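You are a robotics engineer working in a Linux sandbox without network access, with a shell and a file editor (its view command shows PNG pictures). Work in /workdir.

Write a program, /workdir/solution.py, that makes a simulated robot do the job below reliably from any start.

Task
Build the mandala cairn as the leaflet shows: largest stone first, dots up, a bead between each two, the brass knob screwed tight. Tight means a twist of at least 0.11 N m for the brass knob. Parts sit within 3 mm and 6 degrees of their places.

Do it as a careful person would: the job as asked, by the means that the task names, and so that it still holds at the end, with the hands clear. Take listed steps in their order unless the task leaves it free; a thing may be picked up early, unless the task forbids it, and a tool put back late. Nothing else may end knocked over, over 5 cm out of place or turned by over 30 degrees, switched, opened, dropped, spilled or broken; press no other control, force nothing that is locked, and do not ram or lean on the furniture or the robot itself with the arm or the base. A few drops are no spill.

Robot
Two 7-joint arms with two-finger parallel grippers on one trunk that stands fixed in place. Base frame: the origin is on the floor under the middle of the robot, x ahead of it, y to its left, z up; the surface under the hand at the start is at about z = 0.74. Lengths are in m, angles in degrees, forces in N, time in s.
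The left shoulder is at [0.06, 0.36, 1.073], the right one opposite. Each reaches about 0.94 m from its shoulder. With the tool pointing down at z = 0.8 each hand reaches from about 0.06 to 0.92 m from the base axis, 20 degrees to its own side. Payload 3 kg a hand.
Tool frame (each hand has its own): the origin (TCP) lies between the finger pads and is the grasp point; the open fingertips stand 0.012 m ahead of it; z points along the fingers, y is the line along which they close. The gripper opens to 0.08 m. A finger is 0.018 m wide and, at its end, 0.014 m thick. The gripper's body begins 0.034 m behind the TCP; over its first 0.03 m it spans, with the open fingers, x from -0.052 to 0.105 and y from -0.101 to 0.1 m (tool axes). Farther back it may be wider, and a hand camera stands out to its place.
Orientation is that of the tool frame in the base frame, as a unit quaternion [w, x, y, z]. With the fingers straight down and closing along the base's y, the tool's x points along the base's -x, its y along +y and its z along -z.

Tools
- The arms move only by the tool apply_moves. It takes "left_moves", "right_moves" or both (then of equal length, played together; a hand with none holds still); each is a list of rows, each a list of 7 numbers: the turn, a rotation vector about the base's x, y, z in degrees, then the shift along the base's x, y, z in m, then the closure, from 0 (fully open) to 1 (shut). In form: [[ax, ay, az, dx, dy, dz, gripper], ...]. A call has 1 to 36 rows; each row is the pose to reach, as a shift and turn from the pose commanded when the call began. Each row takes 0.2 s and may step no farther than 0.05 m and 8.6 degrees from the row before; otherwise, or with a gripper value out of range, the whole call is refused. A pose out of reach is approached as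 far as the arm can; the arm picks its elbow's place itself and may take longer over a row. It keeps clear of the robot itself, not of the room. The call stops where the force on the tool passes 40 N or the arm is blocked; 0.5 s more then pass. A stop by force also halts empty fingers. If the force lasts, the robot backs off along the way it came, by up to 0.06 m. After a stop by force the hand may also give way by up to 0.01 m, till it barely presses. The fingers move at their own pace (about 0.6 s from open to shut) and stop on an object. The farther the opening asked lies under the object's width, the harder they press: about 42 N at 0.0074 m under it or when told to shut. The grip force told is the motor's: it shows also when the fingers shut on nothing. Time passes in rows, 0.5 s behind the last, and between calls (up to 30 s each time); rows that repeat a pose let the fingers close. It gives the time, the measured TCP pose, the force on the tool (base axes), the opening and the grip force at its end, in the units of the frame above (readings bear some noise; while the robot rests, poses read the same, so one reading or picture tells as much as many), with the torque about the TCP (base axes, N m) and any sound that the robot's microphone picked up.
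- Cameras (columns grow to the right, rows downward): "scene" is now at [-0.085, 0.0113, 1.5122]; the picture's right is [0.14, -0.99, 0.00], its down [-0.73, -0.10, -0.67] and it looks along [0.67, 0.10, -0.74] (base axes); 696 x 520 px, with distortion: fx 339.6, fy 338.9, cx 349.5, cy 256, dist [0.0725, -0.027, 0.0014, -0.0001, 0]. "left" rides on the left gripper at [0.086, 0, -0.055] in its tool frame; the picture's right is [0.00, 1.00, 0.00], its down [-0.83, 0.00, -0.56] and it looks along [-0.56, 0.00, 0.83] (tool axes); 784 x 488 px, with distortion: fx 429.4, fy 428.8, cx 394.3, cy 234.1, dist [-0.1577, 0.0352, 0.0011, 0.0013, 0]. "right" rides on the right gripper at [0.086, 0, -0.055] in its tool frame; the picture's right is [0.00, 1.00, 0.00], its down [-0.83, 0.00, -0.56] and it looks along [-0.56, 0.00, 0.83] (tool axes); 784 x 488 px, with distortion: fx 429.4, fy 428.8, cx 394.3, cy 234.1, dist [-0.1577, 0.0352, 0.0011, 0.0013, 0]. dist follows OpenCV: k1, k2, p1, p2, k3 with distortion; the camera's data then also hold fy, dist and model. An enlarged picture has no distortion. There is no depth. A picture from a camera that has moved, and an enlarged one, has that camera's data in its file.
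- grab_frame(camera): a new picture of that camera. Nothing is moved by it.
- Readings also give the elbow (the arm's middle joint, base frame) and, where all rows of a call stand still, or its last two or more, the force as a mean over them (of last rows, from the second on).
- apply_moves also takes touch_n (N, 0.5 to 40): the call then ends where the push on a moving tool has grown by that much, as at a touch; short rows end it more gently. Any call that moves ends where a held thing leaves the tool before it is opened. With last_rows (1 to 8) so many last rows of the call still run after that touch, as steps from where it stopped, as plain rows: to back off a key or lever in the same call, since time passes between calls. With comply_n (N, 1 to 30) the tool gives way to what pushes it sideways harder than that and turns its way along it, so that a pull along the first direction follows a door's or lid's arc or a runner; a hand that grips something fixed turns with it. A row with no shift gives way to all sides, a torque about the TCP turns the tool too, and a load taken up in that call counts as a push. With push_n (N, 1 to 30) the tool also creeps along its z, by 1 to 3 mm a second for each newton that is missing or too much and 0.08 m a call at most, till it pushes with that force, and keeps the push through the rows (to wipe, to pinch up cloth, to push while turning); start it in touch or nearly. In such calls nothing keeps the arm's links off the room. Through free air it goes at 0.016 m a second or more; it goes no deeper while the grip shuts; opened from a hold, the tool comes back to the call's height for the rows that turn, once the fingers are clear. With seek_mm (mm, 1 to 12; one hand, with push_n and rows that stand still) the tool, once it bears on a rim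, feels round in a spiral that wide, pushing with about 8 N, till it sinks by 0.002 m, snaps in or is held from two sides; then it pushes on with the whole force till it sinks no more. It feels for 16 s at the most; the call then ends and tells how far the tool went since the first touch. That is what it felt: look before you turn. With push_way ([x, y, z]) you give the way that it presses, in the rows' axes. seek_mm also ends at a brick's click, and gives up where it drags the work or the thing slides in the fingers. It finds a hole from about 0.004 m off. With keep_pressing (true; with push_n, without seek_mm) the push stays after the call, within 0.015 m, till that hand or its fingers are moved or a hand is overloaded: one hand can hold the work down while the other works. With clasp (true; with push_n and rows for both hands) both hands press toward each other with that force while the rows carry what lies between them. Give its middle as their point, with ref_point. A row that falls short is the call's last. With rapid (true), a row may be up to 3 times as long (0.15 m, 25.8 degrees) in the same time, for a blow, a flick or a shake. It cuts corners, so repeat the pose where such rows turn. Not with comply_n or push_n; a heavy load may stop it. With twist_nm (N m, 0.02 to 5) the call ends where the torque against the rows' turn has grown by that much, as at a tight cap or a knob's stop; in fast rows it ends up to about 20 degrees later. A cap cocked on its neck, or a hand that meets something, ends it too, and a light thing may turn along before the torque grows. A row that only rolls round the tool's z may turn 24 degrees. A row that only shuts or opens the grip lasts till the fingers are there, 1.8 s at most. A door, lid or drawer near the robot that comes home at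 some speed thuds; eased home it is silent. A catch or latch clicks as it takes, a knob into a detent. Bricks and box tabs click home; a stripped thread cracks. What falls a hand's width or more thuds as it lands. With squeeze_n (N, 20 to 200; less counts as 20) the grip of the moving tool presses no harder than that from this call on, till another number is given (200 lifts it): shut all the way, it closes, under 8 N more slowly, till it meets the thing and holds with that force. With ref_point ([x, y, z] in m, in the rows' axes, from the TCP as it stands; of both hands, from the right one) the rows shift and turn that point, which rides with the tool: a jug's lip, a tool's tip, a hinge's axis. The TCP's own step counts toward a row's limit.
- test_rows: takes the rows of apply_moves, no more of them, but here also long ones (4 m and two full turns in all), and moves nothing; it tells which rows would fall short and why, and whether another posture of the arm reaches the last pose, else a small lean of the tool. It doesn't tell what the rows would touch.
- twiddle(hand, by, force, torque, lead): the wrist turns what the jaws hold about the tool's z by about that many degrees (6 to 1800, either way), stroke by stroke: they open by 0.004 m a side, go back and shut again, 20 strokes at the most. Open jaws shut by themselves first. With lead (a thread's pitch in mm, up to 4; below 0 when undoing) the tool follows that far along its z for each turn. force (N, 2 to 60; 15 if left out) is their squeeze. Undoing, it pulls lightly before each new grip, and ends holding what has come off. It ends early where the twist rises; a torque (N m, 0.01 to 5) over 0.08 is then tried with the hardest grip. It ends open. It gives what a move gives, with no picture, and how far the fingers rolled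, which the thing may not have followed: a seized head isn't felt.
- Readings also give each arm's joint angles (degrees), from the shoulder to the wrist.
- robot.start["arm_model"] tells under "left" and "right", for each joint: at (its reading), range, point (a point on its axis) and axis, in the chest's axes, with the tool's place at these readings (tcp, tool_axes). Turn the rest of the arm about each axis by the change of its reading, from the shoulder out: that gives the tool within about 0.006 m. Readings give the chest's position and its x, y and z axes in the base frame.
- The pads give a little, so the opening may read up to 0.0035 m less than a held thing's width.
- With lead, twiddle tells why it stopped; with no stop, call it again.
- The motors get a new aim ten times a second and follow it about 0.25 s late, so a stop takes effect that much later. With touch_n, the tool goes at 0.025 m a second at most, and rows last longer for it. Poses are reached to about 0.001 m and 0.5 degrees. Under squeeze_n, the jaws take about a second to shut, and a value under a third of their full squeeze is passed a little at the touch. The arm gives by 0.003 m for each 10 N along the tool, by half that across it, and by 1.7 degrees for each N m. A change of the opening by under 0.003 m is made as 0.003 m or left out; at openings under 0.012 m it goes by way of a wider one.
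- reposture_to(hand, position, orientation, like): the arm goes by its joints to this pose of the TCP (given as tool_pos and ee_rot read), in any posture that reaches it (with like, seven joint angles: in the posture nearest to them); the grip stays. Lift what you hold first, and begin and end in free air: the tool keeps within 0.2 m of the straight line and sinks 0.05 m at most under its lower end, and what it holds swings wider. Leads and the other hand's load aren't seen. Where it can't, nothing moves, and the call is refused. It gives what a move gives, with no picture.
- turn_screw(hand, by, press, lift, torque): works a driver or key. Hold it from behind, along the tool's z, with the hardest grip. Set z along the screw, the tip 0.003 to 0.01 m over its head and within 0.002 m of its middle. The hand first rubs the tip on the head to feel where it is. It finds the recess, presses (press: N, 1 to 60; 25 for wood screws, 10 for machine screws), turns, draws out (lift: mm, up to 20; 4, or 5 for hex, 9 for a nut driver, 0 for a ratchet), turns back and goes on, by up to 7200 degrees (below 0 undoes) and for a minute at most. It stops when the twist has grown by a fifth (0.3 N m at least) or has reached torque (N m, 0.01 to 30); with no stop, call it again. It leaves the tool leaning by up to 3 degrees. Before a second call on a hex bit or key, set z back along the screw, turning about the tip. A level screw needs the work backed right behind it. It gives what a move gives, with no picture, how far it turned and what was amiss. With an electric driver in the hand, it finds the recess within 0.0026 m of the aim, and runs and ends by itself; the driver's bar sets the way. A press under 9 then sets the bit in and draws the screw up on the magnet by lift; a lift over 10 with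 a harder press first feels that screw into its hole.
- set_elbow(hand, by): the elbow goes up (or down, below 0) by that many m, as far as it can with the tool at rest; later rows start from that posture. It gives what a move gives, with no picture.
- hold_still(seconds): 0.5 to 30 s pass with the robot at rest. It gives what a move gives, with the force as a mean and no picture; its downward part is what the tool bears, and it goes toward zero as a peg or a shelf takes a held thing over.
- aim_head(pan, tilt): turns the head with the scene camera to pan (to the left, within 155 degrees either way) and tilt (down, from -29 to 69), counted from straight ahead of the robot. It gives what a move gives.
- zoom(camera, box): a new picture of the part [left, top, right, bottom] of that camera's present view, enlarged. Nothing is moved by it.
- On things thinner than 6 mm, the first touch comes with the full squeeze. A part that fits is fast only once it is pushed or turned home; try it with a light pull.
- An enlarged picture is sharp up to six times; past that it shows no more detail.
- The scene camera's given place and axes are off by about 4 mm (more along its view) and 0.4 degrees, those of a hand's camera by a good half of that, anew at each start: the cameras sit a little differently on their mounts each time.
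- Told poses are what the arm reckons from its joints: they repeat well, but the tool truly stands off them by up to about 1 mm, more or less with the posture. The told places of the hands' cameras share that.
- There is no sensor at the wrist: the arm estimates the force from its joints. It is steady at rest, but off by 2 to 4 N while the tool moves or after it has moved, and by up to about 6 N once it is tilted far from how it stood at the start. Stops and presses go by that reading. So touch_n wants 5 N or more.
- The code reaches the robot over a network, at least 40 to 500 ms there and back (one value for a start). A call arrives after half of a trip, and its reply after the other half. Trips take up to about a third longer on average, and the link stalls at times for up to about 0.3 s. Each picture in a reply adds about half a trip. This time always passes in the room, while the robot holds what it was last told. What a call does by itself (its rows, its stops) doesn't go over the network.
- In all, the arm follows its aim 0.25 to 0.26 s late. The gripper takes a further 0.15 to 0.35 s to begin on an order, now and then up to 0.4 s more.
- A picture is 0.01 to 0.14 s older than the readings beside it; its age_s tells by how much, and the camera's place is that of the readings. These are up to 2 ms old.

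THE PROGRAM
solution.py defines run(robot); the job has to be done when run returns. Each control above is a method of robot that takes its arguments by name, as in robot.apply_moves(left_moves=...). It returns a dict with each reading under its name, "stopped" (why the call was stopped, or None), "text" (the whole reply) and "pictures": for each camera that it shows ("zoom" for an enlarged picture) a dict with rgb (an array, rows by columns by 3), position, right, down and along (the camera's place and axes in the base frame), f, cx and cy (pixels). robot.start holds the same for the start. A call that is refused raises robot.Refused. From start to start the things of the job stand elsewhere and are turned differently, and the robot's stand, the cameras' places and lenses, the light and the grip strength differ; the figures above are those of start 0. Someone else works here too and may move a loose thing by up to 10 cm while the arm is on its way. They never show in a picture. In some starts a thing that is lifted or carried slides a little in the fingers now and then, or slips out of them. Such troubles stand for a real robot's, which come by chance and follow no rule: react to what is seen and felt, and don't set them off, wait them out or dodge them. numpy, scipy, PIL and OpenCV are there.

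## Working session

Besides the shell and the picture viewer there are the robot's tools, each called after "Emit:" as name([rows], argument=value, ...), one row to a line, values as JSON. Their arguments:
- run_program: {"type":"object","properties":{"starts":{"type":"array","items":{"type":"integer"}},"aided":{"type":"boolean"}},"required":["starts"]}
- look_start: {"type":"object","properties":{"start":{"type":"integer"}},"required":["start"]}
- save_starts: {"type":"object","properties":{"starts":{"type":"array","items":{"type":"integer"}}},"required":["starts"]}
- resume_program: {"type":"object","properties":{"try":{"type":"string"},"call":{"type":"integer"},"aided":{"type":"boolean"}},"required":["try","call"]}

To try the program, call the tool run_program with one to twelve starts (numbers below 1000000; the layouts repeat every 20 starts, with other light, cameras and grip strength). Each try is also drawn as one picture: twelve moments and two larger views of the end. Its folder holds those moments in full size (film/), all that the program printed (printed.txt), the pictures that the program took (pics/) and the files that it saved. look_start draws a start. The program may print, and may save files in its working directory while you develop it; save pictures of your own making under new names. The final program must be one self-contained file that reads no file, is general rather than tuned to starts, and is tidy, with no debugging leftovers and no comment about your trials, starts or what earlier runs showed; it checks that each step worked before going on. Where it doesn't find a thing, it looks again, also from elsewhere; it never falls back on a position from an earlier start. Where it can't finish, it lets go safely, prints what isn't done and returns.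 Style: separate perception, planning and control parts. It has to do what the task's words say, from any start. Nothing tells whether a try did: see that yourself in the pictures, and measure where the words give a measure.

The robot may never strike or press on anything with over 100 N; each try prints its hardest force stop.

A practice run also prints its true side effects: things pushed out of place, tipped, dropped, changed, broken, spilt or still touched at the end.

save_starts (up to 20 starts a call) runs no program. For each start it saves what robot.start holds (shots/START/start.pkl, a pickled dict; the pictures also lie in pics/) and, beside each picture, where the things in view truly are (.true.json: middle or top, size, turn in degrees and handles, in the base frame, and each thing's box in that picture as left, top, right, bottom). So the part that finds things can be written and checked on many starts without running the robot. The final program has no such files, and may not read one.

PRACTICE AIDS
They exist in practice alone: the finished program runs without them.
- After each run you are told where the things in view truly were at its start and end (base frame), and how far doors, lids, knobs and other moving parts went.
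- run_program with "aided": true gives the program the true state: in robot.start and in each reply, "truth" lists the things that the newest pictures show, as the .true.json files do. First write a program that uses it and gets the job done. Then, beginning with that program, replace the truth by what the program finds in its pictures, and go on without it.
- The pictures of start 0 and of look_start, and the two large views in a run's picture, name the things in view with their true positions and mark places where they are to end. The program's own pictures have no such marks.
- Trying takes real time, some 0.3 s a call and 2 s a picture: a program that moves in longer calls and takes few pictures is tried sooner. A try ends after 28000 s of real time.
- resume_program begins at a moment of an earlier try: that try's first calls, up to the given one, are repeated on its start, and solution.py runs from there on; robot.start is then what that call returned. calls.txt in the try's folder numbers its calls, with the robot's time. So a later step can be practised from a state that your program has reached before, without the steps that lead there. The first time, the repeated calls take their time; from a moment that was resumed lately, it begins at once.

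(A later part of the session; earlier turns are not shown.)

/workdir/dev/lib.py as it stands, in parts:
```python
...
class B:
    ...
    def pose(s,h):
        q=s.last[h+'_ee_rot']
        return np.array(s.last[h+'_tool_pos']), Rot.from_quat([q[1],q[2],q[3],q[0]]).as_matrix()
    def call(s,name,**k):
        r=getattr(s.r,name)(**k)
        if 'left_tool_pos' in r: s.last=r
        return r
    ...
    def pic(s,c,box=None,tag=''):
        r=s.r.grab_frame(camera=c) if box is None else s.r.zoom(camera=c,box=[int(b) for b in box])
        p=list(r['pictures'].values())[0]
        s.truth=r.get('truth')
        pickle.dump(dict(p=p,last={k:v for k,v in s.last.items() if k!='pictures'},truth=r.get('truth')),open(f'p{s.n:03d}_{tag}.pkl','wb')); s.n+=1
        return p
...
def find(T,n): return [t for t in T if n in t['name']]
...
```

```bash
cd /workdir; cat dev/tools.py; cat dev/lib.py; cat dev/mont.py dev/pm.py; cat dev/t5.py
```

```text
import glob,pickle,json,os,sys,numpy as np,cv2,time
from PIL import Image
np.set_printoptions(precision=4,suppress=True,linewidth=170)
SRC=''.join(open(f).read() for f in sorted(glob.glob('/workdir/src/p*.py')))
exec(compile(SRC,'solution','exec'),globals())
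def loadp(f):
    d=pickle.load(open(f,'rb')); l=d['last']; p=d['p']
    d['h']=h=min(('left','right'),key=lambda h:np.linalg.norm(np.array(l[h+'_tool_pos'])-p['position']))
    d['gap']=l[h+'_finger_gap']; return d
def loadpng(f):
    p=json.load(open(f[:-4]+'.json')); p['rgb']=np.array(Image.open(f).convert('RGB')); return p
def draw(view,items,crop=None,size=(600,400),text='',edges=None):
    pts=[]
    for shape,pose in items:
        P,N=(edges or edges_of)(shape,pose,view); pts.append(view.project(pose.apply(P)))
    pts=np.vstack(pts) if pts else np.zeros((0,2))
    if crop is None or not len(pts): lo=np.zeros(2); s=min(size[0]/view.size[0],size[1]/view.size[1])
    else:
        c=(pts.min(0)+pts.max(0))/2; ext=np.ptp(pts,axis=0)*crop+4; s=min(size[0]/ext[0],size[1]/ext[1]); lo=c-np.array(size)/2/s
    im=cv2.warpAffine(view.rgb[:,:,::-1],np.array([[s,0,-lo[0]*s],[0,s,-lo[1]*s]]),size,flags=cv2.INTER_CUBIC)
    for u in (pts-lo)*s: cv2.circle(im,tuple(np.round(u*16).astype(int)),14,(0,255,0),-1,cv2.LINE_AA,4)
    cv2.putText(im,text,(3,14),0,0.45,(0,255,255),1); return im
def sheet(ims,cols,out='/workdir/pics/a.png'):
    ims=list(ims)
    while len(ims)%cols: ims.append(np.zeros_like(ims[0]))
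    cv2.imwrite(out,np.vstack([np.hstack(ims[i:i+cols]) for i in range(0,len(ims),cols)]))
SH={'blue':BLUE,'teal':TEAL,'purple':PURPLE,'red':RED,'bead':BEAD,'knob':KNOB,'foot':FOOT}
def start_corr(s):
    d=pickle.load(open(f'/workdir/shots/{s}/start.pkl','rb'))
    return {h:camera_correction([d['pictures'][h]],d[h+'_finger_gap'])[0] for h in('left','right')}
def mkview(f,C):
    d=loadp(f); v=View(d['p'],C[d['h']]); tool=v.told@CAMERA_IN_TOOL.inverse(); hide_fingers(v,tool,d['gap']); return v,tool,d
import numpy as np, pickle, cv2
from scipy.spatial.transform import Rotation as Rot
DOWN=np.array([[-1,0,0],[0,1,0],[0,0,-1.]])
def Rz(a): return Rot.from_euler('z',a,degrees=True).as_matrix()
def Ry(a): return Rot.from_euler('y',a,degrees=True).as_matrix()
def Rx(a): return Rot.from_euler('x',a,degrees=True).as_matrix()
class B:
    def __init__(s,robot):
        s.r=robot; s.last=robot.start; s.g={'left':0.,'right':0.}; s.n=0
        for h in s.g:
            if robot.start[h+'_gripper_force']>5: s.g[h]=1.
    def pose(s,h):
        q=s.last[h+'_ee_rot']
        return np.array(s.last[h+'_tool_pos']), Rot.from_quat([q[1],q[2],q[3],q[0]]).as_matrix()
    def call(s,name,**k):
        r=getattr(s.r,name)(**k)
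        if 'left_tool_pos' in r: s.last=r
        return r
    def go(s,h,p=None,R=None,g=None,step=0.04,rstep=8,hold=1,**k):
        p0,R0=s.pose(h)
        p=p0 if p is None else np.array(p,float); R=R0 if R is None else R
        if g is not None: s.g[h]=g
        rv=Rot.from_matrix(R@R0.T).as_rotvec(degrees=True); d=p-p0
        n=int(max(1,np.ceil(np.linalg.norm(d)/step),np.ceil(np.linalg.norm(rv)/rstep)))
        rows=[[*(rv*i/n),*(d*i/n),s.g[h]] for i in range(1,n+1)]
        rows+=[rows[-1]]*hold
        return s.call('apply_moves',**{h+'_moves':[[float(x) for x in r] for r in rows[:36]]},**k)
    def rel(s,h,d=(0,0,0),rv=(0,0,0),n=1,g=None,hold=0,**k):
        if g is not None: s.g[h]=g
        rows=[[*(np.array(rv)*i/n),*(np.array(d)*i/n),s.g[h]] for i in range(1,n+1)]
        rows+=[rows[-1]]*hold
        return s.call('apply_moves',**{h+'_moves':[[float(x) for x in r] for r in rows[:36]]},**k)
    def show(s,h,tag=''):
        r=s.last
        extra=[l[:300] for l in r['text'].split('\n') if not l.startswith(('stopped','left_','right_','chest','head pan','time','left joints','right joints','truth'))]
        print(tag,r['time'],r[h+'_tool_pos'],r[h+'_ee_rot'],'F',r[h+'_wrist_force'],'T',r[h+'_wrist_torque'],'gap',r[h+'_finger_gap'],r[h+'_gripper_force'],(r['stopped'] or '')[:90],extra)
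    def pic(s,c,box=None,tag=''):
        r=s.r.grab_frame(camera=c) if box is None else s.r.zoom(camera=c,box=[int(b) for b in box])
        p=list(r['pictures'].values())[0]
        s.truth=r.get('truth')
        pickle.dump(dict(p=p,last={k:v for k,v in s.last.items() if k!='pictures'},truth=r.get('truth')),open(f'p{s.n:03d}_{tag}.pkl','wb')); s.n+=1
        return p
def proj(p,X):
    X=np.atleast_2d(X)-p['position']
    x=X@p['right']/(X@p['along']); y=X@p['down']/(X@p['along'])
    if 'dist' in p:
        k1,k2,p1,p2,k3=p['dist']; r2=x*x+y*y; f=1+k1*r2+k2*r2**2+k3*r2**3
        x,y=x*f+2*p1*x*y+p2*(r2+2*x*x), y*f+p1*(r2+2*y*y)+2*p2*x*y
    return np.c_[p['f']*x+p['cx'],p.get('fy',p['f'])*y+p['cy']]
def truth_of(r):
    t=r['truth']
    return t['things'] if isinstance(t,dict) and 'things' in t else t
def find(T,n): return [t for t in T if n in t['name']]
def setup(b):
    b.cam={}; b.off={}
    for h in ('left','right'):
        p=b.pic(h,tag='init'); b.cam[h]=p
        pos,R=b.pose(h)
        b.off[h]=(R.T@(p['position']-pos),[R.T@p[k] for k in ('right','down','along')])
def zoomat(b,h,X,half,tag):
    pos,R=b.pose(h)
    c=dict(b.cam[h]); c['position']=pos+R@b.off[h][0]
    for k,v in zip(('right','down','along'),b.off[h][1]): c[k]=R@v
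    u=proj(c,X)[0]; hv=half*488/784
    u=np.clip(u,[half,hv],[784-half,488-hv])
    return b.pic(h,[u[0]-half,u[1]-hv,u[0]+half,u[1]+hv],tag)
import cv2,glob,sys,numpy as np,os
out=sys.argv[1]; cols=int(sys.argv[2]); W=int(sys.argv[3]); fs=sys.argv[4:]
ims=[]
for f in fs:
    im=cv2.imread(f); H=int(W*0.66)
    s=min(W/im.shape[1],H/im.shape[0]); im=cv2.resize(im,None,fx=s,fy=s,interpolation=cv2.INTER_AREA)
    c=np.zeros((H,W,3),np.uint8); c[:im.shape[0],:im.shape[1]]=im[:H,:W]
    cv2.putText(c,os.path.basename(f)[:-4],(3,14),0,0.5,(0,255,255),1); ims.append(c)
while len(ims)%cols: ims.append(np.zeros_like(ims[0]))
cv2.imwrite(out,np.vstack([np.hstack(ims[i:i+cols]) for i in range(0,len(ims),cols)]))
import cv2,glob,sys,numpy as np,os,pickle
out=sys.argv[1]; cols=int(sys.argv[2]); W=int(sys.argv[3]); fs=sys.argv[4:]
ims=[]
for f in fs:
    im=pickle.load(open(f,'rb'))['p']['rgb'][:,:,::-1]; H=int(W*0.625)
    s=min(W/im.shape[1],H/im.shape[0]); im=cv2.resize(im,None,fx=s,fy=s,interpolation=cv2.INTER_AREA)
    c=np.zeros((H,W,3),np.uint8); c[:im.shape[0],:im.shape[1]]=im[:H,:W]
    cv2.putText(c,os.path.basename(f)[:-4],(3,14),0,0.5,(0,255,255),1); ims.append(c)
while len(ims)%cols: ims.append(np.zeros_like(ims[0]))
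cv2.imwrite(out,np.vstack([np.hstack(ims[i:i+cols]) for i in range(0,len(ims),cols)]))
exec(open('/workdir/dev/tools.py').read())
C=start_corr(0); ims=[]
for f in sorted(glob.glob('runs/007_start0/p*_overz.pkl')+glob.glob('runs/007_start0/p*gripz.pkl'))[2:]+glob.glob('runs/006_start0/*7knob_[nog]*.pkl'):
    v,tool,d=mkview(f,C); sh=[s for k,s in SH.items() if k in f][0]
    p0=Pose(tool.p+UP*(sh.height/2-.016),turn(UP,tool.yaw))
    p,sc=search(sh,p0,[v],[.005,.001,.005],.0007,tool.R)
    p,s=fit(sh,p,[v],[.003,.003,.003,3,4,4],2*MM)
    P,N=edges_of(sh,p,v,180); gap,cl=nearest_edges(v,v.project(p.apply(P)),N,6.)
    print(f[-20:],(tool.inverse().apply(p.p)*1000).round(1),round((p.p[2]-sh.height/2)*1000,1),round(wrap(p.yaw-tool.yaw),1),round(p.tilt,1),round(sc,2),round(s,2),np.median(abs(gap)).round(2))
    if 'knob' in f or 'red' in f or 'teal' in f: ims.append(draw(v,[(sh,p)],1.1,(360,330),f[-20:]))
sheet(ims,5)
```

View /workdir/start0/pics/000_scene.png

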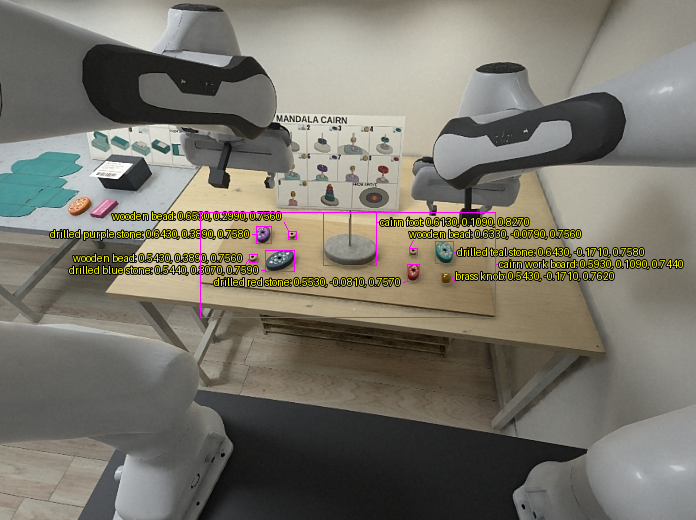

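```bash
cd /workdir; ls shots/0 shots/0/pics runs/007_start0 runs/006_start0; cat shots/0/pics/000_scene.true.json; python3 dev/mont.py pics/a.png 4 480 $(for s in 1 2 3 4 5 6 7 8 9 10 11 12; do echo shots/$s/pics/*scene.png; done)
```

```text
runs/006_start0:
calls.txt
film
film.png
p000_init.pkl
p001_init.pkl
p002_0blue_look.pkl
p003_0blue_above.pkl
p004_0blue_at.pkl
p005_0blue_grip.pkl
p006_0blue_near.pkl
p007_0blue_over.pkl
p008_0blue_in.pkl
p009_0blue_done.pkl
p010_1bead_look.pkl
p011_1bead_above.pkl
p012_1bead_at.pkl
p013_1bead_grip.pkl
p014_1bead_near.pkl
p015_1bead_over.pkl
p016_1bead_overz.pkl
p017_1bead_in.pkl
p018_1bead_done.pkl
p019_2teal_look.pkl
p020_2teal_above.pkl
p021_2teal_at.pkl
p022_2teal_grip.pkl
p023_2teal_near.pkl
p024_2teal_over.pkl
p025_2teal_in.pkl
p026_2teal_done.pkl
p027_3bead_look.pkl
p028_3bead_above.pkl
p029_3bead_at.pkl
p030_3bead_grip.pkl
p031_3bead_near.pkl
p032_3bead_over.pkl
p033_3bead_in.pkl
p034_3bead_done.pkl
p035_4purple_look.pkl
p036_4purple_above.pkl
p037_4purple_at.pkl
p038_4purple_grip.pkl
p039_4purple_near.pkl
p040_4purple_over.pkl
p041_4purple_in.pkl
p042_4purple_done.pkl
p043_5bead_look.pkl
p044_5bead_above.pkl
p045_5bead_at.pkl
p046_5bead_grip.pkl
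p047_5bead_near.pkl
p048_5bead_over.pkl
p049_5bead_in.pkl
p050_5bead_done.pkl
p051_6red_look.pkl
p052_6red_above.pkl
p053_6red_at.pkl
p054_6red_grip.pkl
p055_6red_near.pkl
p056_6red_over.pkl
p057_6red_in.pkl
p058_6red_done.pkl
p059_7knob_look.pkl
p060_7knob_above.pkl
p061_7knob_at.pkl
p062_7knob_grip.pkl
p063_7knob_near.pkl
p064_7knob_over.pkl
p065_7knob_overz.pkl
p066_knob_in.pkl
pics
printed.txt
solution.py

runs/007_start0:
calls.txt
film
film.png
p000_init.pkl
p001_init.pkl
p002_0blue_look.pkl
p003_0blue_above.pkl
p004_0blue_gripz.pkl
p005_0blue_look.pkl
p006_0blue_above.pkl
p007_0blue_gripz.pkl
p008_0blue_look.pkl
p009_0blue_above.pkl
p010_0blue_gripz.pkl
p011_0blue_near.pkl
p012_0blue_tipz.pkl
p013_0blue_overz.pkl
p014_0blue_in.pkl
p015_0blue_done.pkl
p016_1bead_look.pkl
p017_1bead_above.pkl
p018_1bead_gripz.pkl
p019_1bead_near.pkl
p020_1bead_tipz.pkl
p021_1bead_overz.pkl
p022_1bead_in.pkl
p023_1bead_done.pkl
p024_2teal_look.pkl
p025_2teal_above.pkl
p026_2teal_gripz.pkl
p027_2teal_near.pkl
p028_2teal_tipz.pkl
p029_2teal_overz.pkl
p030_2teal_in.pkl
p031_2teal_done.pkl
p032_3bead_look.pkl
p033_3bead_above.pkl
p034_3bead_gripz.pkl
p035_3bead_near.pkl
p036_3bead_tipz.pkl
p037_3bead_overz.pkl
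p038_3bead_in.pkl
p039_3bead_done.pkl
p040_4purple_look.pkl
p041_4purple_above.pkl
p042_4purple_gripz.pkl
p043_4purple_look.pkl
p044_4purple_above.pkl
p045_4purple_gripz.pkl
p046_4purple_near.pkl
p047_4purple_tipz.pkl
p048_4purple_overz.pkl
p049_4purple_in.pkl
p050_4purple_done.pkl
p051_5bead_look.pkl
p052_5bead_above.pkl
p053_5bead_gripz.pkl
p054_5bead_near.pkl
p055_5bead_tipz.pkl
p056_5bead_overz.pkl
p057_5bead_in.pkl
p058_5bead_done.pkl
p059_6red_look.pkl
p060_6red_above.pkl
p061_6red_gripz.pkl
p062_6red_near.pkl
p063_6red_tipz.pkl
p064_6red_overz.pkl
p065_6red_in.pkl
p066_6red_done.pkl
p067_7knob_look.pkl
p068_7knob_above.pkl
p069_7knob_gripz.pkl
p070_7knob_near.pkl
p071_7knob_tipz.pkl
p072_7knob_overz.pkl
p073_knob_in.pkl
pics
printed.txt
solution.py

shots/0:
pics
start.pkl

shots/0/pics:
000_left.json
000_left.png
000_left.true.json
000_right.json
000_right.png
000_right.true.json
000_scene.json
000_scene.png
000_scene.true.json
{"time_s": 0.0, "things": [{"name": "drilled blue stone", "centre": [0.544, 0.307, 0.759], "size": [0.088, 0.056, 0.02], "yaw": 136.0, "tilt": 0, "foot_top_z": [0.749, 0.769], "box": [265, 250, 294, 271]}, {"name": "wooden bead", "centre": [0.653, 0.299, 0.756], "size": [0.022, 0.022, 0.014], "yaw": -90.0, "tilt": 0, "foot_top_z": [0.749, 0.763], "box": [288, 231, 296, 239]}, {"name": "drilled teal stone", "centre": [0.643, -0.171, 0.758], "size": [0.076, 0.049, 0.019], "yaw": 10.0, "tilt": 0, "foot_top_z": [0.749, 0.768], "box": [435, 241, 453, 263]}, {"name": "wooden bead", "centre": [0.633, -0.079, 0.756], "size": [0.022, 0.022, 0.014], "yaw": -136.0, "tilt": 0, "foot_top_z": [0.749, 0.763], "box": [409, 248, 417, 255]}, {"name": "drilled purple stone", "centre": [0.643, 0.389, 0.758], "size": [0.064, 0.042, 0.018], "yaw": 5.0, "tilt":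 0, "foot_top_z": [0.749, 0.767], "box": [256, 226, 271, 243]}, {"name": "wooden bead", "centre": [0.543, 0.389, 0.756], "size": [0.022, 0.022, 0.014], "yaw": -90.0, "tilt": 0, "foot_top_z": [0.749, 0.763], "box": [249, 254, 257, 262]}, {"name": "drilled red stone", "centre": [0.553, -0.081, 0.757], "size": [0.052, 0.035, 0.017], "yaw": -10.0, "tilt": 0, "foot_top_z": [0.749, 0.766], "box": [407, 264, 419, 281]}, {"name": "brass knob", "centre": [0.543, -0.171, 0.762], "size": [0.025, 0.025, 0.026], "yaw": -90.0, "tilt": 0, "foot_top_z": [0.749, 0.774], "box": [441, 273, 451, 283]}, {"name": "cairn foot", "centre": [0.613, 0.109, 0.827], "size": [0.16, 0.11, 0.157], "yaw": -90.0, "tilt": 0, "foot_top_z": [0.749, 0.906], "box": [323, 212, 376, 265]}, {"name": "cairn work board", "centre": [0.593, 0.109, 0.744], "size": [0.8, 0.3, 0.009], "yaw": -90.0, "tilt": 0, "foot_top_z": [0.74, 0.749], "box": [200, 212, 495, 317]}]}
```

View /workdir/pics/a.png

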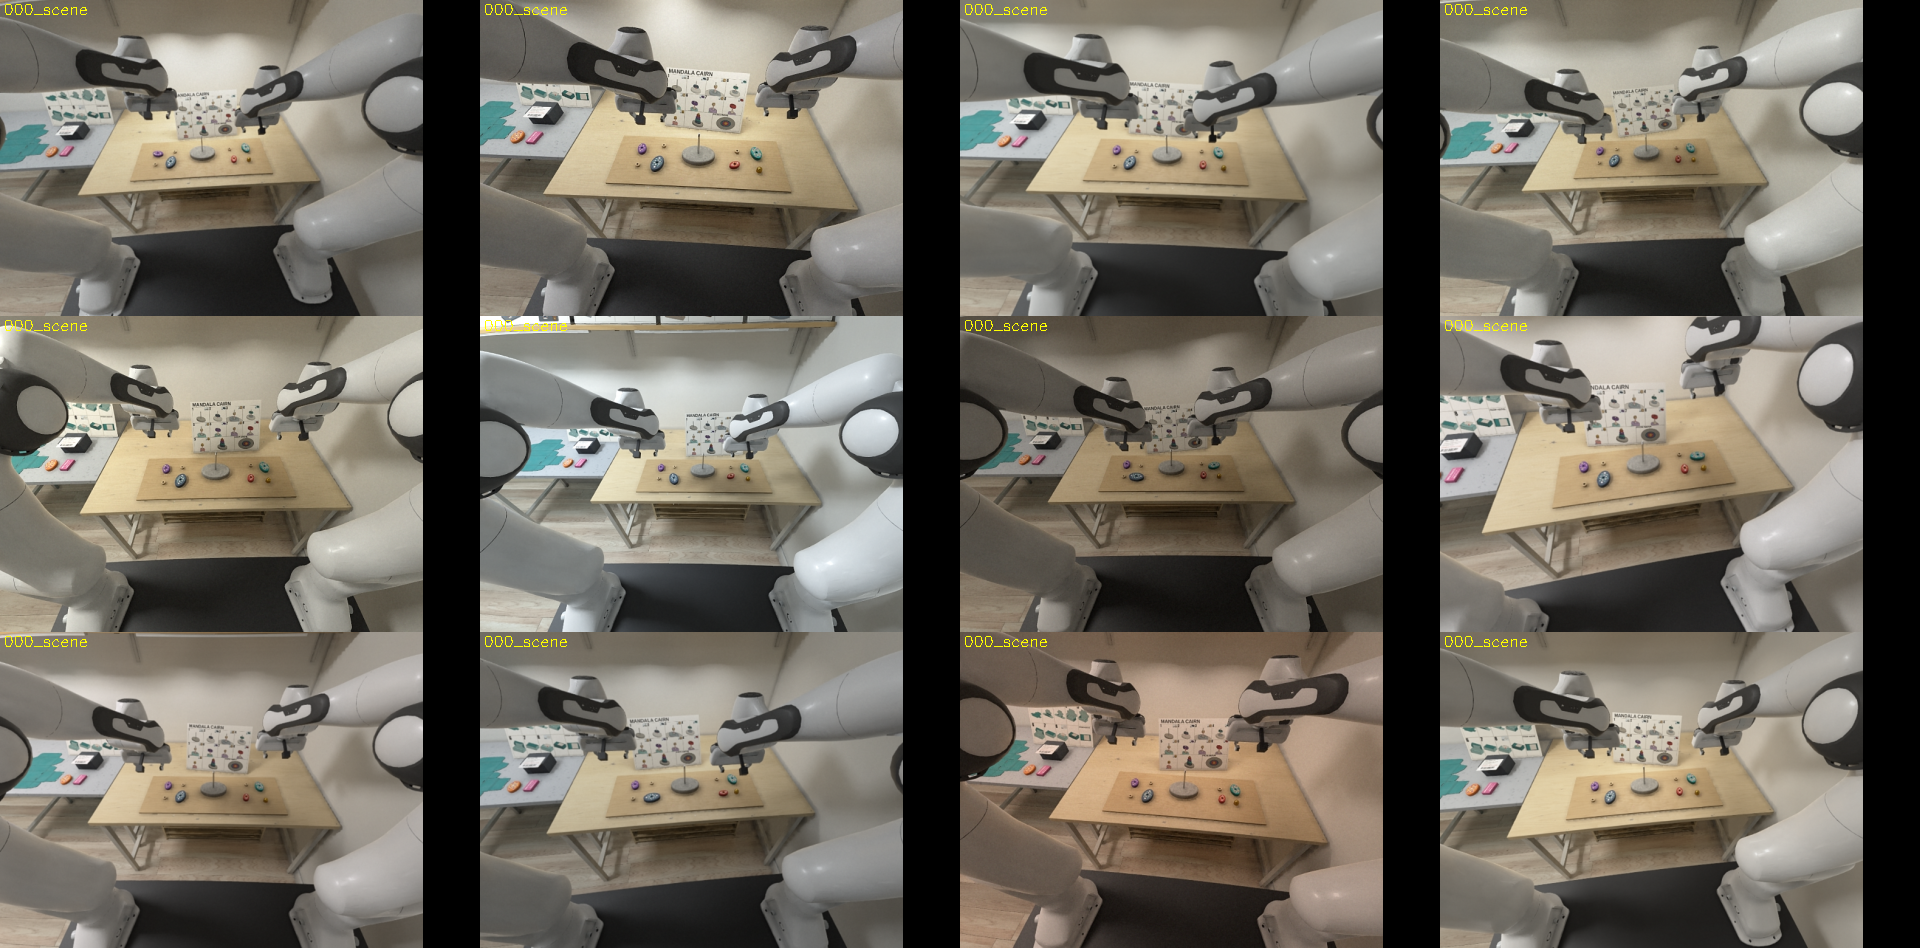

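```bash
cd /workdir; cat runs/007_start0/solution.py; cat runs/008_start0/solution.py
```

```text
import numpy as np, pickle, cv2
from scipy.spatial.transform import Rotation as Rot
DOWN=np.array([[-1,0,0],[0,1,0],[0,0,-1.]])
def Rz(a): return Rot.from_euler('z',a,degrees=True).as_matrix()
def Ry(a): return Rot.from_euler('y',a,degrees=True).as_matrix()
def Rx(a): return Rot.from_euler('x',a,degrees=True).as_matrix()
class B:
    def __init__(s,robot):
        s.r=robot; s.last=robot.start; s.g={'left':0.,'right':0.}; s.n=0
        for h in s.g:
            if robot.start[h+'_gripper_force']>5: s.g[h]=1.
    def pose(s,h):
        q=s.last[h+'_ee_rot']
        return np.array(s.last[h+'_tool_pos']), Rot.from_quat([q[1],q[2],q[3],q[0]]).as_matrix()
    def call(s,name,**k):
        r=getattr(s.r,name)(**k)
        if 'left_tool_pos' in r: s.last=r
        return r
    def go(s,h,p=None,R=None,g=None,step=0.04,rstep=8,hold=1,**k):
        p0,R0=s.pose(h)
        p=p0 if p is None else np.array(p,float); R=R0 if R is None else R
        if g is not None: s.g[h]=g
        rv=Rot.from_matrix(R@R0.T).as_rotvec(degrees=True); d=p-p0
        n=int(max(1,np.ceil(np.linalg.norm(d)/step),np.ceil(np.linalg.norm(rv)/rstep)))
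        rows=[[*(rv*i/n),*(d*i/n),s.g[h]] for i in range(1,n+1)]
        rows+=[rows[-1]]*hold
        return s.call('apply_moves',**{h+'_moves':[[float(x) for x in r] for r in rows[:36]]},**k)
    def rel(s,h,d=(0,0,0),rv=(0,0,0),n=1,g=None,hold=0,**k):
        if g is not None: s.g[h]=g
        rows=[[*(np.array(rv)*i/n),*(np.array(d)*i/n),s.g[h]] for i in range(1,n+1)]
        rows+=[rows[-1]]*hold
        return s.call('apply_moves',**{h+'_moves':[[float(x) for x in r] for r in rows[:36]]},**k)
    def show(s,h,tag=''):
        r=s.last
        extra=[l[:300] for l in r['text'].split('\n') if not l.startswith(('stopped','left_','right_','chest','head pan','time','left joints','right joints','truth'))]
        print(tag,r['time'],r[h+'_tool_pos'],r[h+'_ee_rot'],'F',r[h+'_wrist_force'],'T',r[h+'_wrist_torque'],'gap',r[h+'_finger_gap'],r[h+'_gripper_force'],(r['stopped'] or '')[:90],extra)
    def pic(s,c,box=None,tag=''):
        r=s.r.grab_frame(camera=c) if box is None else s.r.zoom(camera=c,box=[int(b) for b in box])
        p=list(r['pictures'].values())[0]
        s.truth=r.get('truth')
        pickle.dump(dict(p=p,last={k:v for k,v in s.last.items() if k!='pictures'},truth=r.get('truth')),open(f'p{s.n:03d}_{tag}.pkl','wb')); s.n+=1
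        return p
def proj(p,X):
    X=np.atleast_2d(X)-p['position']
    x=X@p['right']/(X@p['along']); y=X@p['down']/(X@p['along'])
    if 'dist' in p:
        k1,k2,p1,p2,k3=p['dist']; r2=x*x+y*y; f=1+k1*r2+k2*r2**2+k3*r2**3
        x,y=x*f+2*p1*x*y+p2*(r2+2*x*x), y*f+p1*(r2+2*y*y)+2*p2*x*y
    return np.c_[p['f']*x+p['cx'],p.get('fy',p['f'])*y+p['cy']]
def truth_of(r):
    t=r['truth']
    return t['things'] if isinstance(t,dict) and 'things' in t else t
def find(T,n): return [t for t in T if n in t['name']]
def setup(b):
    b.cam={}; b.off={}
    for h in ('left','right'):
        p=b.pic(h,tag='init'); b.cam[h]=p
        pos,R=b.pose(h)
        b.off[h]=(R.T@(p['position']-pos),[R.T@p[k] for k in ('right','down','along')])
def zoomat(b,h,X,half,tag):
    pos,R=b.pose(h)
    c=dict(b.cam[h]); c['position']=pos+R@b.off[h][0]
    for k,v in zip(('right','down','along'),b.off[h][1]): c[k]=R@v
    u=proj(c,X)[0]; hv=half*488/784
    u=np.clip(u,[half,hv],[784-half,488-hv])
    return b.pic(h,[u[0]-half,u[1]-hv,u[0]+half,u[1]+hv],tag)
def run(robot):
    b=B(robot); T=robot.start['truth']; setup(b)
    foot=np.array(find(T,'foot')[0]['centre']); tip=np.array([*foot[:2],0.906])
    park={'left':[foot[0]-0.1,foot[1]+0.33,1.0],'right':[foot[0]-0.1,foot[1]-0.33,1.0]}
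    beads=find(T,'bead')
    seq=[find(T,'blue')[0],beads[0],find(T,'teal')[0],beads[1],find(T,'purple')[0],beads[2],find(T,'red')[0],find(T,'knob')[0]]
    seat=0.777; cur=None
    b.go('right',park['right'])
    for i,s in enumerate(seq):
      for attempt in range(3):
        c=np.array(s['centre']); h='left' if c[1]>foot[1] else 'right'; nm=f"{i}{s['name'].split()[1]}"
        if cur and cur!=h: b.go(cur,park[cur],DOWN)
        cur=h; side=-90 if h=='left' else 90
        H=s['size'][2]; W=s['size'][1]
        g=1-min(0.08,W+0.024)/0.08
        b.go(h,[c[0],c[1],0.96],DOWN,g=g)
        b.go(h,np.array([c[0]+0.02,c[1],0.85])); b.pic(h,tag=nm+'_look')
        s=min(find(b.truth,s['name']),key=lambda t:np.linalg.norm(np.array(t['centre'])-c)); c=np.array(s['centre'])
        yaw=(s['yaw']+90)%180-90 if 'stone' in s['name'] else 0
        R=Rz(yaw)@DOWN
        b.go(h,[c[0],c[1],0.80],R); b.pic(h,tag=nm+'_above')
        gz=0.016 if 'knob' not in nm else 0.015
        b.go(h,[c[0],c[1],0.749+gz],R,step=0.02)
        b.rel(h,g=1,hold=4,squeeze_n=40); b.show(h,nm+' grip'); zoomat(b,h,b.pose(h)[0]+[0,0,-0.005],200 if 'stone' in s['name'] else 110,nm+'_gripz')
        b.go(h,[c[0],c[1],0.96],R); b.show(h,'lift')
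        if b.last[h+'_finger_gap']<0.01 or b.last['stopped']: continue
        R=Rz(side)@DOWN
        b.go(h,np.array([tip[0],tip[1],0.97])-R[:,0]*0.03+R[:,1]*0.05,R); b.show(h,'near')
        if b.last[h+'_finger_gap']<0.01 or b.last['stopped']: continue
        b.pic(h,tag=nm+'_near'); zoomat(b,h,tip,70,nm+'_tipz')
        z=0.906+gz+0.008
        b.go(h,[tip[0],tip[1],z],R); b.go(h,[tip[0],tip[1],z],R); b.show(h,'over')
        zoomat(b,h,b.pose(h)[0]+[0,0,-0.005],200 if 'stone' in s['name'] else 110,nm+'_overz')
        if i==7: break
        zend=max(0.874,seat+gz+0.001)
        b.rel(h,[0,0,zend-z],n=16,touch_n=12,comply_n=3); b.show(h,'in'); b.pic(h,tag=nm+'_in')
        b.rel(h,g=g,hold=4); b.show(h,'open')
        b.go(h,[tip[0],tip[1],0.95]); b.pic(h,tag=nm+'_done')
        print([(t['centre'],t['yaw'],t['tilt']) for t in b.truth if abs(t['centre'][1]-foot[1])<0.02 and 'cairn' not in t['name']])
        seat+=H
        break
    b.rel(h,[0,0,-0.03],n=20,touch_n=6); b.show(h,'knob in'); b.pic(h,tag='knob_in'); print(find(b.truth,'knob'))
import numpy as np, pickle, cv2
from scipy.spatial.transform import Rotation as Rot
DOWN=np.array([[-1,0,0],[0,1,0],[0,0,-1.]])
def Rz(a): return Rot.from_euler('z',a,degrees=True).as_matrix()
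def Ry(a): return Rot.from_euler('y',a,degrees=True).as_matrix()
def Rx(a): return Rot.from_euler('x',a,degrees=True).as_matrix()
class B:
    def __init__(s,robot):
        s.r=robot; s.last=robot.start; s.g={'left':0.,'right':0.}; s.n=0
        for h in s.g:
            if robot.start[h+'_gripper_force']>5: s.g[h]=1.
    def pose(s,h):
        q=s.last[h+'_ee_rot']
        return np.array(s.last[h+'_tool_pos']), Rot.from_quat([q[1],q[2],q[3],q[0]]).as_matrix()
    def call(s,name,**k):
        r=getattr(s.r,name)(**k)
        if 'left_tool_pos' in r: s.last=r
        return r
    def go(s,h,p=None,R=None,g=None,step=0.04,rstep=8,hold=1,**k):
        p0,R0=s.pose(h)
        p=p0 if p is None else np.array(p,float); R=R0 if R is None else R
        if g is not None: s.g[h]=g
        rv=Rot.from_matrix(R@R0.T).as_rotvec(degrees=True); d=p-p0
        n=int(max(1,np.ceil(np.linalg.norm(d)/step),np.ceil(np.linalg.norm(rv)/rstep)))
        rows=[[*(rv*i/n),*(d*i/n),s.g[h]] for i in range(1,n+1)]
        rows+=[rows[-1]]*hold
        return s.call('apply_moves',**{h+'_moves':[[float(x) for x in r] for r in rows[:36]]},**k)
    def rel(s,h,d=(0,0,0),rv=(0,0,0),n=1,g=None,hold=0,**k):
        if g is not None: s.g[h]=g
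        rows=[[*(np.array(rv)*i/n),*(np.array(d)*i/n),s.g[h]] for i in range(1,n+1)]
        rows+=[rows[-1]]*hold
        return s.call('apply_moves',**{h+'_moves':[[float(x) for x in r] for r in rows[:36]]},**k)
    def show(s,h,tag=''):
        r=s.last
        extra=[l[:300] for l in r['text'].split('\n') if not l.startswith(('stopped','left_','right_','chest','head pan','time','left joints','right joints','truth'))]
        print(tag,r['time'],r[h+'_tool_pos'],r[h+'_ee_rot'],'F',r[h+'_wrist_force'],'T',r[h+'_wrist_torque'],'gap',r[h+'_finger_gap'],r[h+'_gripper_force'],(r['stopped'] or '')[:90],extra)
    def pic(s,c,box=None,tag=''):
        r=s.r.grab_frame(camera=c) if box is None else s.r.zoom(camera=c,box=[int(b) for b in box])
        p=list(r['pictures'].values())[0]
        s.truth=r.get('truth')
        pickle.dump(dict(p=p,last={k:v for k,v in s.last.items() if k!='pictures'},truth=r.get('truth')),open(f'p{s.n:03d}_{tag}.pkl','wb')); s.n+=1
        return p
def proj(p,X):
    X=np.atleast_2d(X)-p['position']
    x=X@p['right']/(X@p['along']); y=X@p['down']/(X@p['along'])
    if 'dist' in p:
        k1,k2,p1,p2,k3=p['dist']; r2=x*x+y*y; f=1+k1*r2+k2*r2**2+k3*r2**3
        x,y=x*f+2*p1*x*y+p2*(r2+2*x*x), y*f+p1*(r2+2*y*y)+2*p2*x*y
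    return np.c_[p['f']*x+p['cx'],p.get('fy',p['f'])*y+p['cy']]
def truth_of(r):
    t=r['truth']
    return t['things'] if isinstance(t,dict) and 'things' in t else t
def find(T,n): return [t for t in T if n in t['name']]
def setup(b):
    b.cam={}; b.off={}
    for h in ('left','right'):
        p=b.pic(h,tag='init'); b.cam[h]=p
        pos,R=b.pose(h)
        b.off[h]=(R.T@(p['position']-pos),[R.T@p[k] for k in ('right','down','along')])
def zoomat(b,h,X,half,tag):
    pos,R=b.pose(h)
    c=dict(b.cam[h]); c['position']=pos+R@b.off[h][0]
    for k,v in zip(('right','down','along'),b.off[h][1]): c[k]=R@v
    u=proj(c,X)[0]; hv=half*488/784
    u=np.clip(u,[half,hv],[784-half,488-hv])
    return b.pic(h,[u[0]-half,u[1]-hv,u[0]+half,u[1]+hv],tag)
def run(robot):
    b=B(robot); h='right'; b.last=robot.hold_still(seconds=0.5); b.g[h]=1.
    def tr(tag):
        b.pic(h,tag=tag); print([(t['name'][:12],t['centre'],t['yaw'],t['tilt']) for t in b.truth if abs(t['centre'][1]-0.109)<0.02 and 'board' not in t['name']])
    b.show(h,'start')
    b.rel(h,hold=5,push_n=6); b.show(h,'push'); tr('push')
    for k in range(4):
        r=b.call('twiddle',hand=h,by=[360,720,1800,1800][k],force=15,torque=0.16,lead=1.25); b.show(h,'tw'); tr('tw')
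        print([l for l in r['text'].split('\n') if 'joint' in l and 'right' in l])
```

```bash
cd /workdir; grep -a "lift" runs/007_start0/printed.txt | cut -c1-330; grep -a "lift" runs/006_start0/printed.txt | cut -c1-200;  python3 - <<'E'
import pickle,json,numpy as np
for s in list(range(20))+[101,222,343]:
    d=pickle.load(open(f'shots/{s}/start.pkl','rb'))
    T=json.load(open(f'shots/{s}/pics/000_scene.true.json'))['things']
    f=[t for t in T if 'foot' in t['name']][0]['centre']
    print(s,f[:2],d['left_tool_pos'],d['right_tool_pos'],d['left_ee_rot'],d['head pan, tilt'])
E
cp dev/lib.py solution.py; cat >> solution.py <<'E'
def run(robot):
    b=B(robot); T=robot.start['truth']
    foot=np.array(find(T,'foot')[0]['centre'])
    post={'left':np.array([foot[0]-0.13,foot[1]+0.30,1.02]),'right':np.array([foot[0]-0.13,foot[1]-0.30,1.02])}
    def both(t):
        n=max(int(np.ceil(np.linalg.norm(t[h]-b.pose(h)[0])/0.045)) for h in t)
        k={h+'_moves':[[0,0,0,*map(float,(t[h]-b.pose(h)[0])*i/n),0.] for i in range(1,n+1)] for h in t}
        b.call('apply_moves',**k)
    both(post); b.pic('left',tag='post'); b.pic('right',tag='post')
    bl=np.array([t for t in find(T,'bead') if t['centre'][1]>foot[1]][0]['centre']); kn=np.array(find(T,'knob')[0]['centre'])
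    both({'left':np.array([*bl[:2],0.94]),'right':np.array([*kn[:2],0.94])}); b.pic('left',tag='high'); b.pic('right',tag='high')
    both({'left':np.array([*bl[:2],0.81]),'right':np.array([*kn[:2],0.81])}); b.pic('left',tag='low'); b.pic('right',tag='low')
    print(b.last['time'])
E
```

```text
lift 14.1 [0.5439, 0.3071, 0.9596] [-0.001, 0.374, 0.928, 0.0] F [0.4, -0.6, 0.2] T [-0.02, -0.1, 0.13] gap 0.0247 0.1 stopped in row 6 (left hand): the held thing left the tool; the commanded pose is now the  ['heard: thud']
lift 26.2 [0.5458, 0.3065, 0.8948] [0.0, 0.39, 0.921, 0.001] F [-0.5, -0.6, -0.4] T [0.07, -0.08, 0.04] gap 0.0 32.3 stopped in row 4 (left hand): the held thing left the tool; the commanded pose is now the  []
lift 38.2 [0.5481, 0.3046, 0.9601] [0.002, 0.406, 0.914, 0.0] F [-0.3, -1.0, -0.6] T [0.16, -0.14, 0.13] gap 0.0555 42.3  []
lift 64.4 [0.6528, 0.2991, 0.9601] [0.001, 0.0, 1.0, 0.002] F [0.1, -0.9, 0.2] T [0.06, 0.02, -0.01] gap 0.0209 41.7  []
lift 93.7 [0.6437, -0.171, 0.9603] [0.0, -0.087, 0.996, 0.0] F [-3.5, 1.0, -1.3] T [-0.02, -0.41, 0.02] gap 0.0483 42.1  []
lift 120.6 [0.6328, -0.0793, 0.961] [-0.002, -0.002, 1.0, -0.002] F [-1.4, -1.6, 0.0] T [0.15, -0.18, -0.06] gap 0.0205 42.2  []
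lift 149.5 [0.6435, 0.3894, 0.9599] [0.001, -0.044, 0.999, -0.001] F [0.4, -1.2, -1.0] T [0.14, 0.06, 0.07] gap 0.0 22.4 stopped in row 6 (left hand): the held thing left the tool; the commanded pose is now the  ['heard: thud']
lift 160.0 [0.6449, 0.3891, 0.9607] [0.004, 0.064, 0.998, 0.002] F [0.8, -1.0, -0.7] T [0.12, -0.03, 0.18] gap 0.041 41.7  []
lift 187.5 [0.5439, 0.3887, 0.9603] [0.0, 0.001, 1.0, -0.001] F [-0.3, -0.4, 0.0] T [-0.1, -0.09, 0.0] gap 0.0209 42.4  []
lift 216.6 [0.5533, -0.0811, 0.9602] [-0.003, 0.089, 0.996, -0.001] F [-0.8, -1.1, 1.4] T [0.1, 0.02, -0.02] gap 0.0338 42.4  []
lift 244.1 [0.5426, -0.1715, 0.9602] [-0.001, 0.001, 1.0, 0.0] F [-2.5, -3.2, 0.9] T [0.37, -0.23, -0.11] gap 0.0243 42.5  []
0 [0.613, 0.109] [0.4637, 0.2992, 1.0975] [0.5067, -0.1342, 1.0278] [0.0, 0.0, 1.0, 0.0] [8.1, 47.8]
1 [0.613, 0.009] [0.5413, 0.1958, 1.0896] [0.5329, -0.2517, 0.9981] [0.0, 0.0, 1.0, 0.0] [-4.1, 48.1]
2 [0.563, 0.009] [0.4929, 0.1895, 1.0366] [0.5628, -0.2903, 1.0247] [0.0, 0.0, 1.0, 0.0] [3.3, 49.1]
3 [0.613, 0.059] [0.4811, 0.2425, 1.069] [0.5102, -0.1187, 0.9959] [0.0, 0.0, 1.0, 0.0] [2.5, 47.5]
4 [0.663, 0.009] [0.5179, 0.2484, 1.0115] [0.5816, -0.2143, 1.0571] [0.0, -0.001, 1.0, 0.0] [-2.0, 46.4]
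5 [0.613, -0.041] [0.6305, 0.2251, 1.0027] [0.5694, -0.363, 1.0246] [0.0, 0.0, 1.0, 0.0] [-2.0, 47.2]
6 [0.713, -0.041] [0.5422, 0.2432, 1.0332] [0.5853, -0.228, 0.9952] [0.0, 0.0, 1.0, 0.0] [1.4, 44.1]
7 [0.663, 0.009] [0.5442, 0.1899, 1.0195] [0.5441, -0.1615, 1.048] [0.0, 0.0, 1.0, 0.0] [-0.2, 46.5]
8 [0.613, -0.091] [0.6062, 0.1537, 1.0124] [0.6103, -0.3327, 1.1019] [0.0, 0.0, 1.0, 0.0] [-9.6, 48.8]
9 [0.663, 0.009] [0.5416, 0.2907, 1.0195] [0.6084, -0.2803, 1.0448] [0.0, 0.0, 1.0, 0.0] [1.2, 45.1]
10 [0.663, -0.041] [0.5728, 0.2497, 1.0479] [0.482, -0.2331, 1.0226] [0.0, -0.001, 1.0, 0.0] [-5.4, 45.7]
11 [0.613, 0.009] [0.5738, 0.2779, 1.0729] [0.5355, -0.2285, 1.1033] [0.0, 0.0, 1.0, 0.0] [5.5, 46.7]
12 [0.613, -0.041] [0.537, 0.1507, 1.0595] [0.5607, -0.3554, 1.012] [0.0, -0.001, 1.0, 0.0] [-6.5, 47.8]
13 [0.563, 0.009] [0.4728, 0.2257, 1.0627] [0.6194, -0.3242, 1.0315] [0.0, -0.001, 1.0, 0.0] [1.8, 50.2]
14 [0.663, 0.009] [0.5823, 0.2137, 1.0884] [0.6289, -0.1955, 1.0814] [-0.001, -0.001, 1.0, 0.0] [1.2, 45.2]
15 [0.713, -0.091] [0.6173, 0.1526, 1.0575] [0.523, -0.3569, 1.0482] [0.0, 0.0, 1.0, 0.0] [-1.6, 44.1]
16 [0.463, 0.009] [0.4835, 0.2627, 1.0837] [0.6275, -0.2355, 1.0184] [0.0, 0.0, 1.0, 0.0] [16.9, 66.6]
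17 [0.613, -0.041] [0.6085, 0.1683, 1.0292] [0.6031, -0.2895, 1.0217] [0.0, -0.001, 1.0, 0.0] [-1.0, 47.1]
18 [0.613, -0.091] [0.5037, 0.1582, 1.0361] [0.4907, -0.2801, 1.0334] [0.001, -0.001, 1.0, 0.0] [-3.9, 47.5]
19 [0.663, -0.091] [0.6085, 0.1063, 1.0609] [0.4987, -0.331, 1.0983] [0.0, 0.0, 1.0, 0.0] [-9.9, 48.8]
101 [0.613, 0.009] [0.6304, 0.2498, 1.0318] [0.5586, -0.2388, 1.0558] [0.0, -0.001, 1.0, 0.0] [-2.0, 49.0]
222 [0.563, 0.009] [0.5336, 0.229, 1.0074] [0.5682, -0.2269, 1.0106] [0.0, 0.0, 1.0, 0.0] [3.1, 50.2]
343 [0.613, 0.059] [0.5481, 0.3718, 1.084] [0.6535, -0.2496, 1.0052] [0.0, 0.0, 1.0, 0.0] [5.5, 47.3]
```

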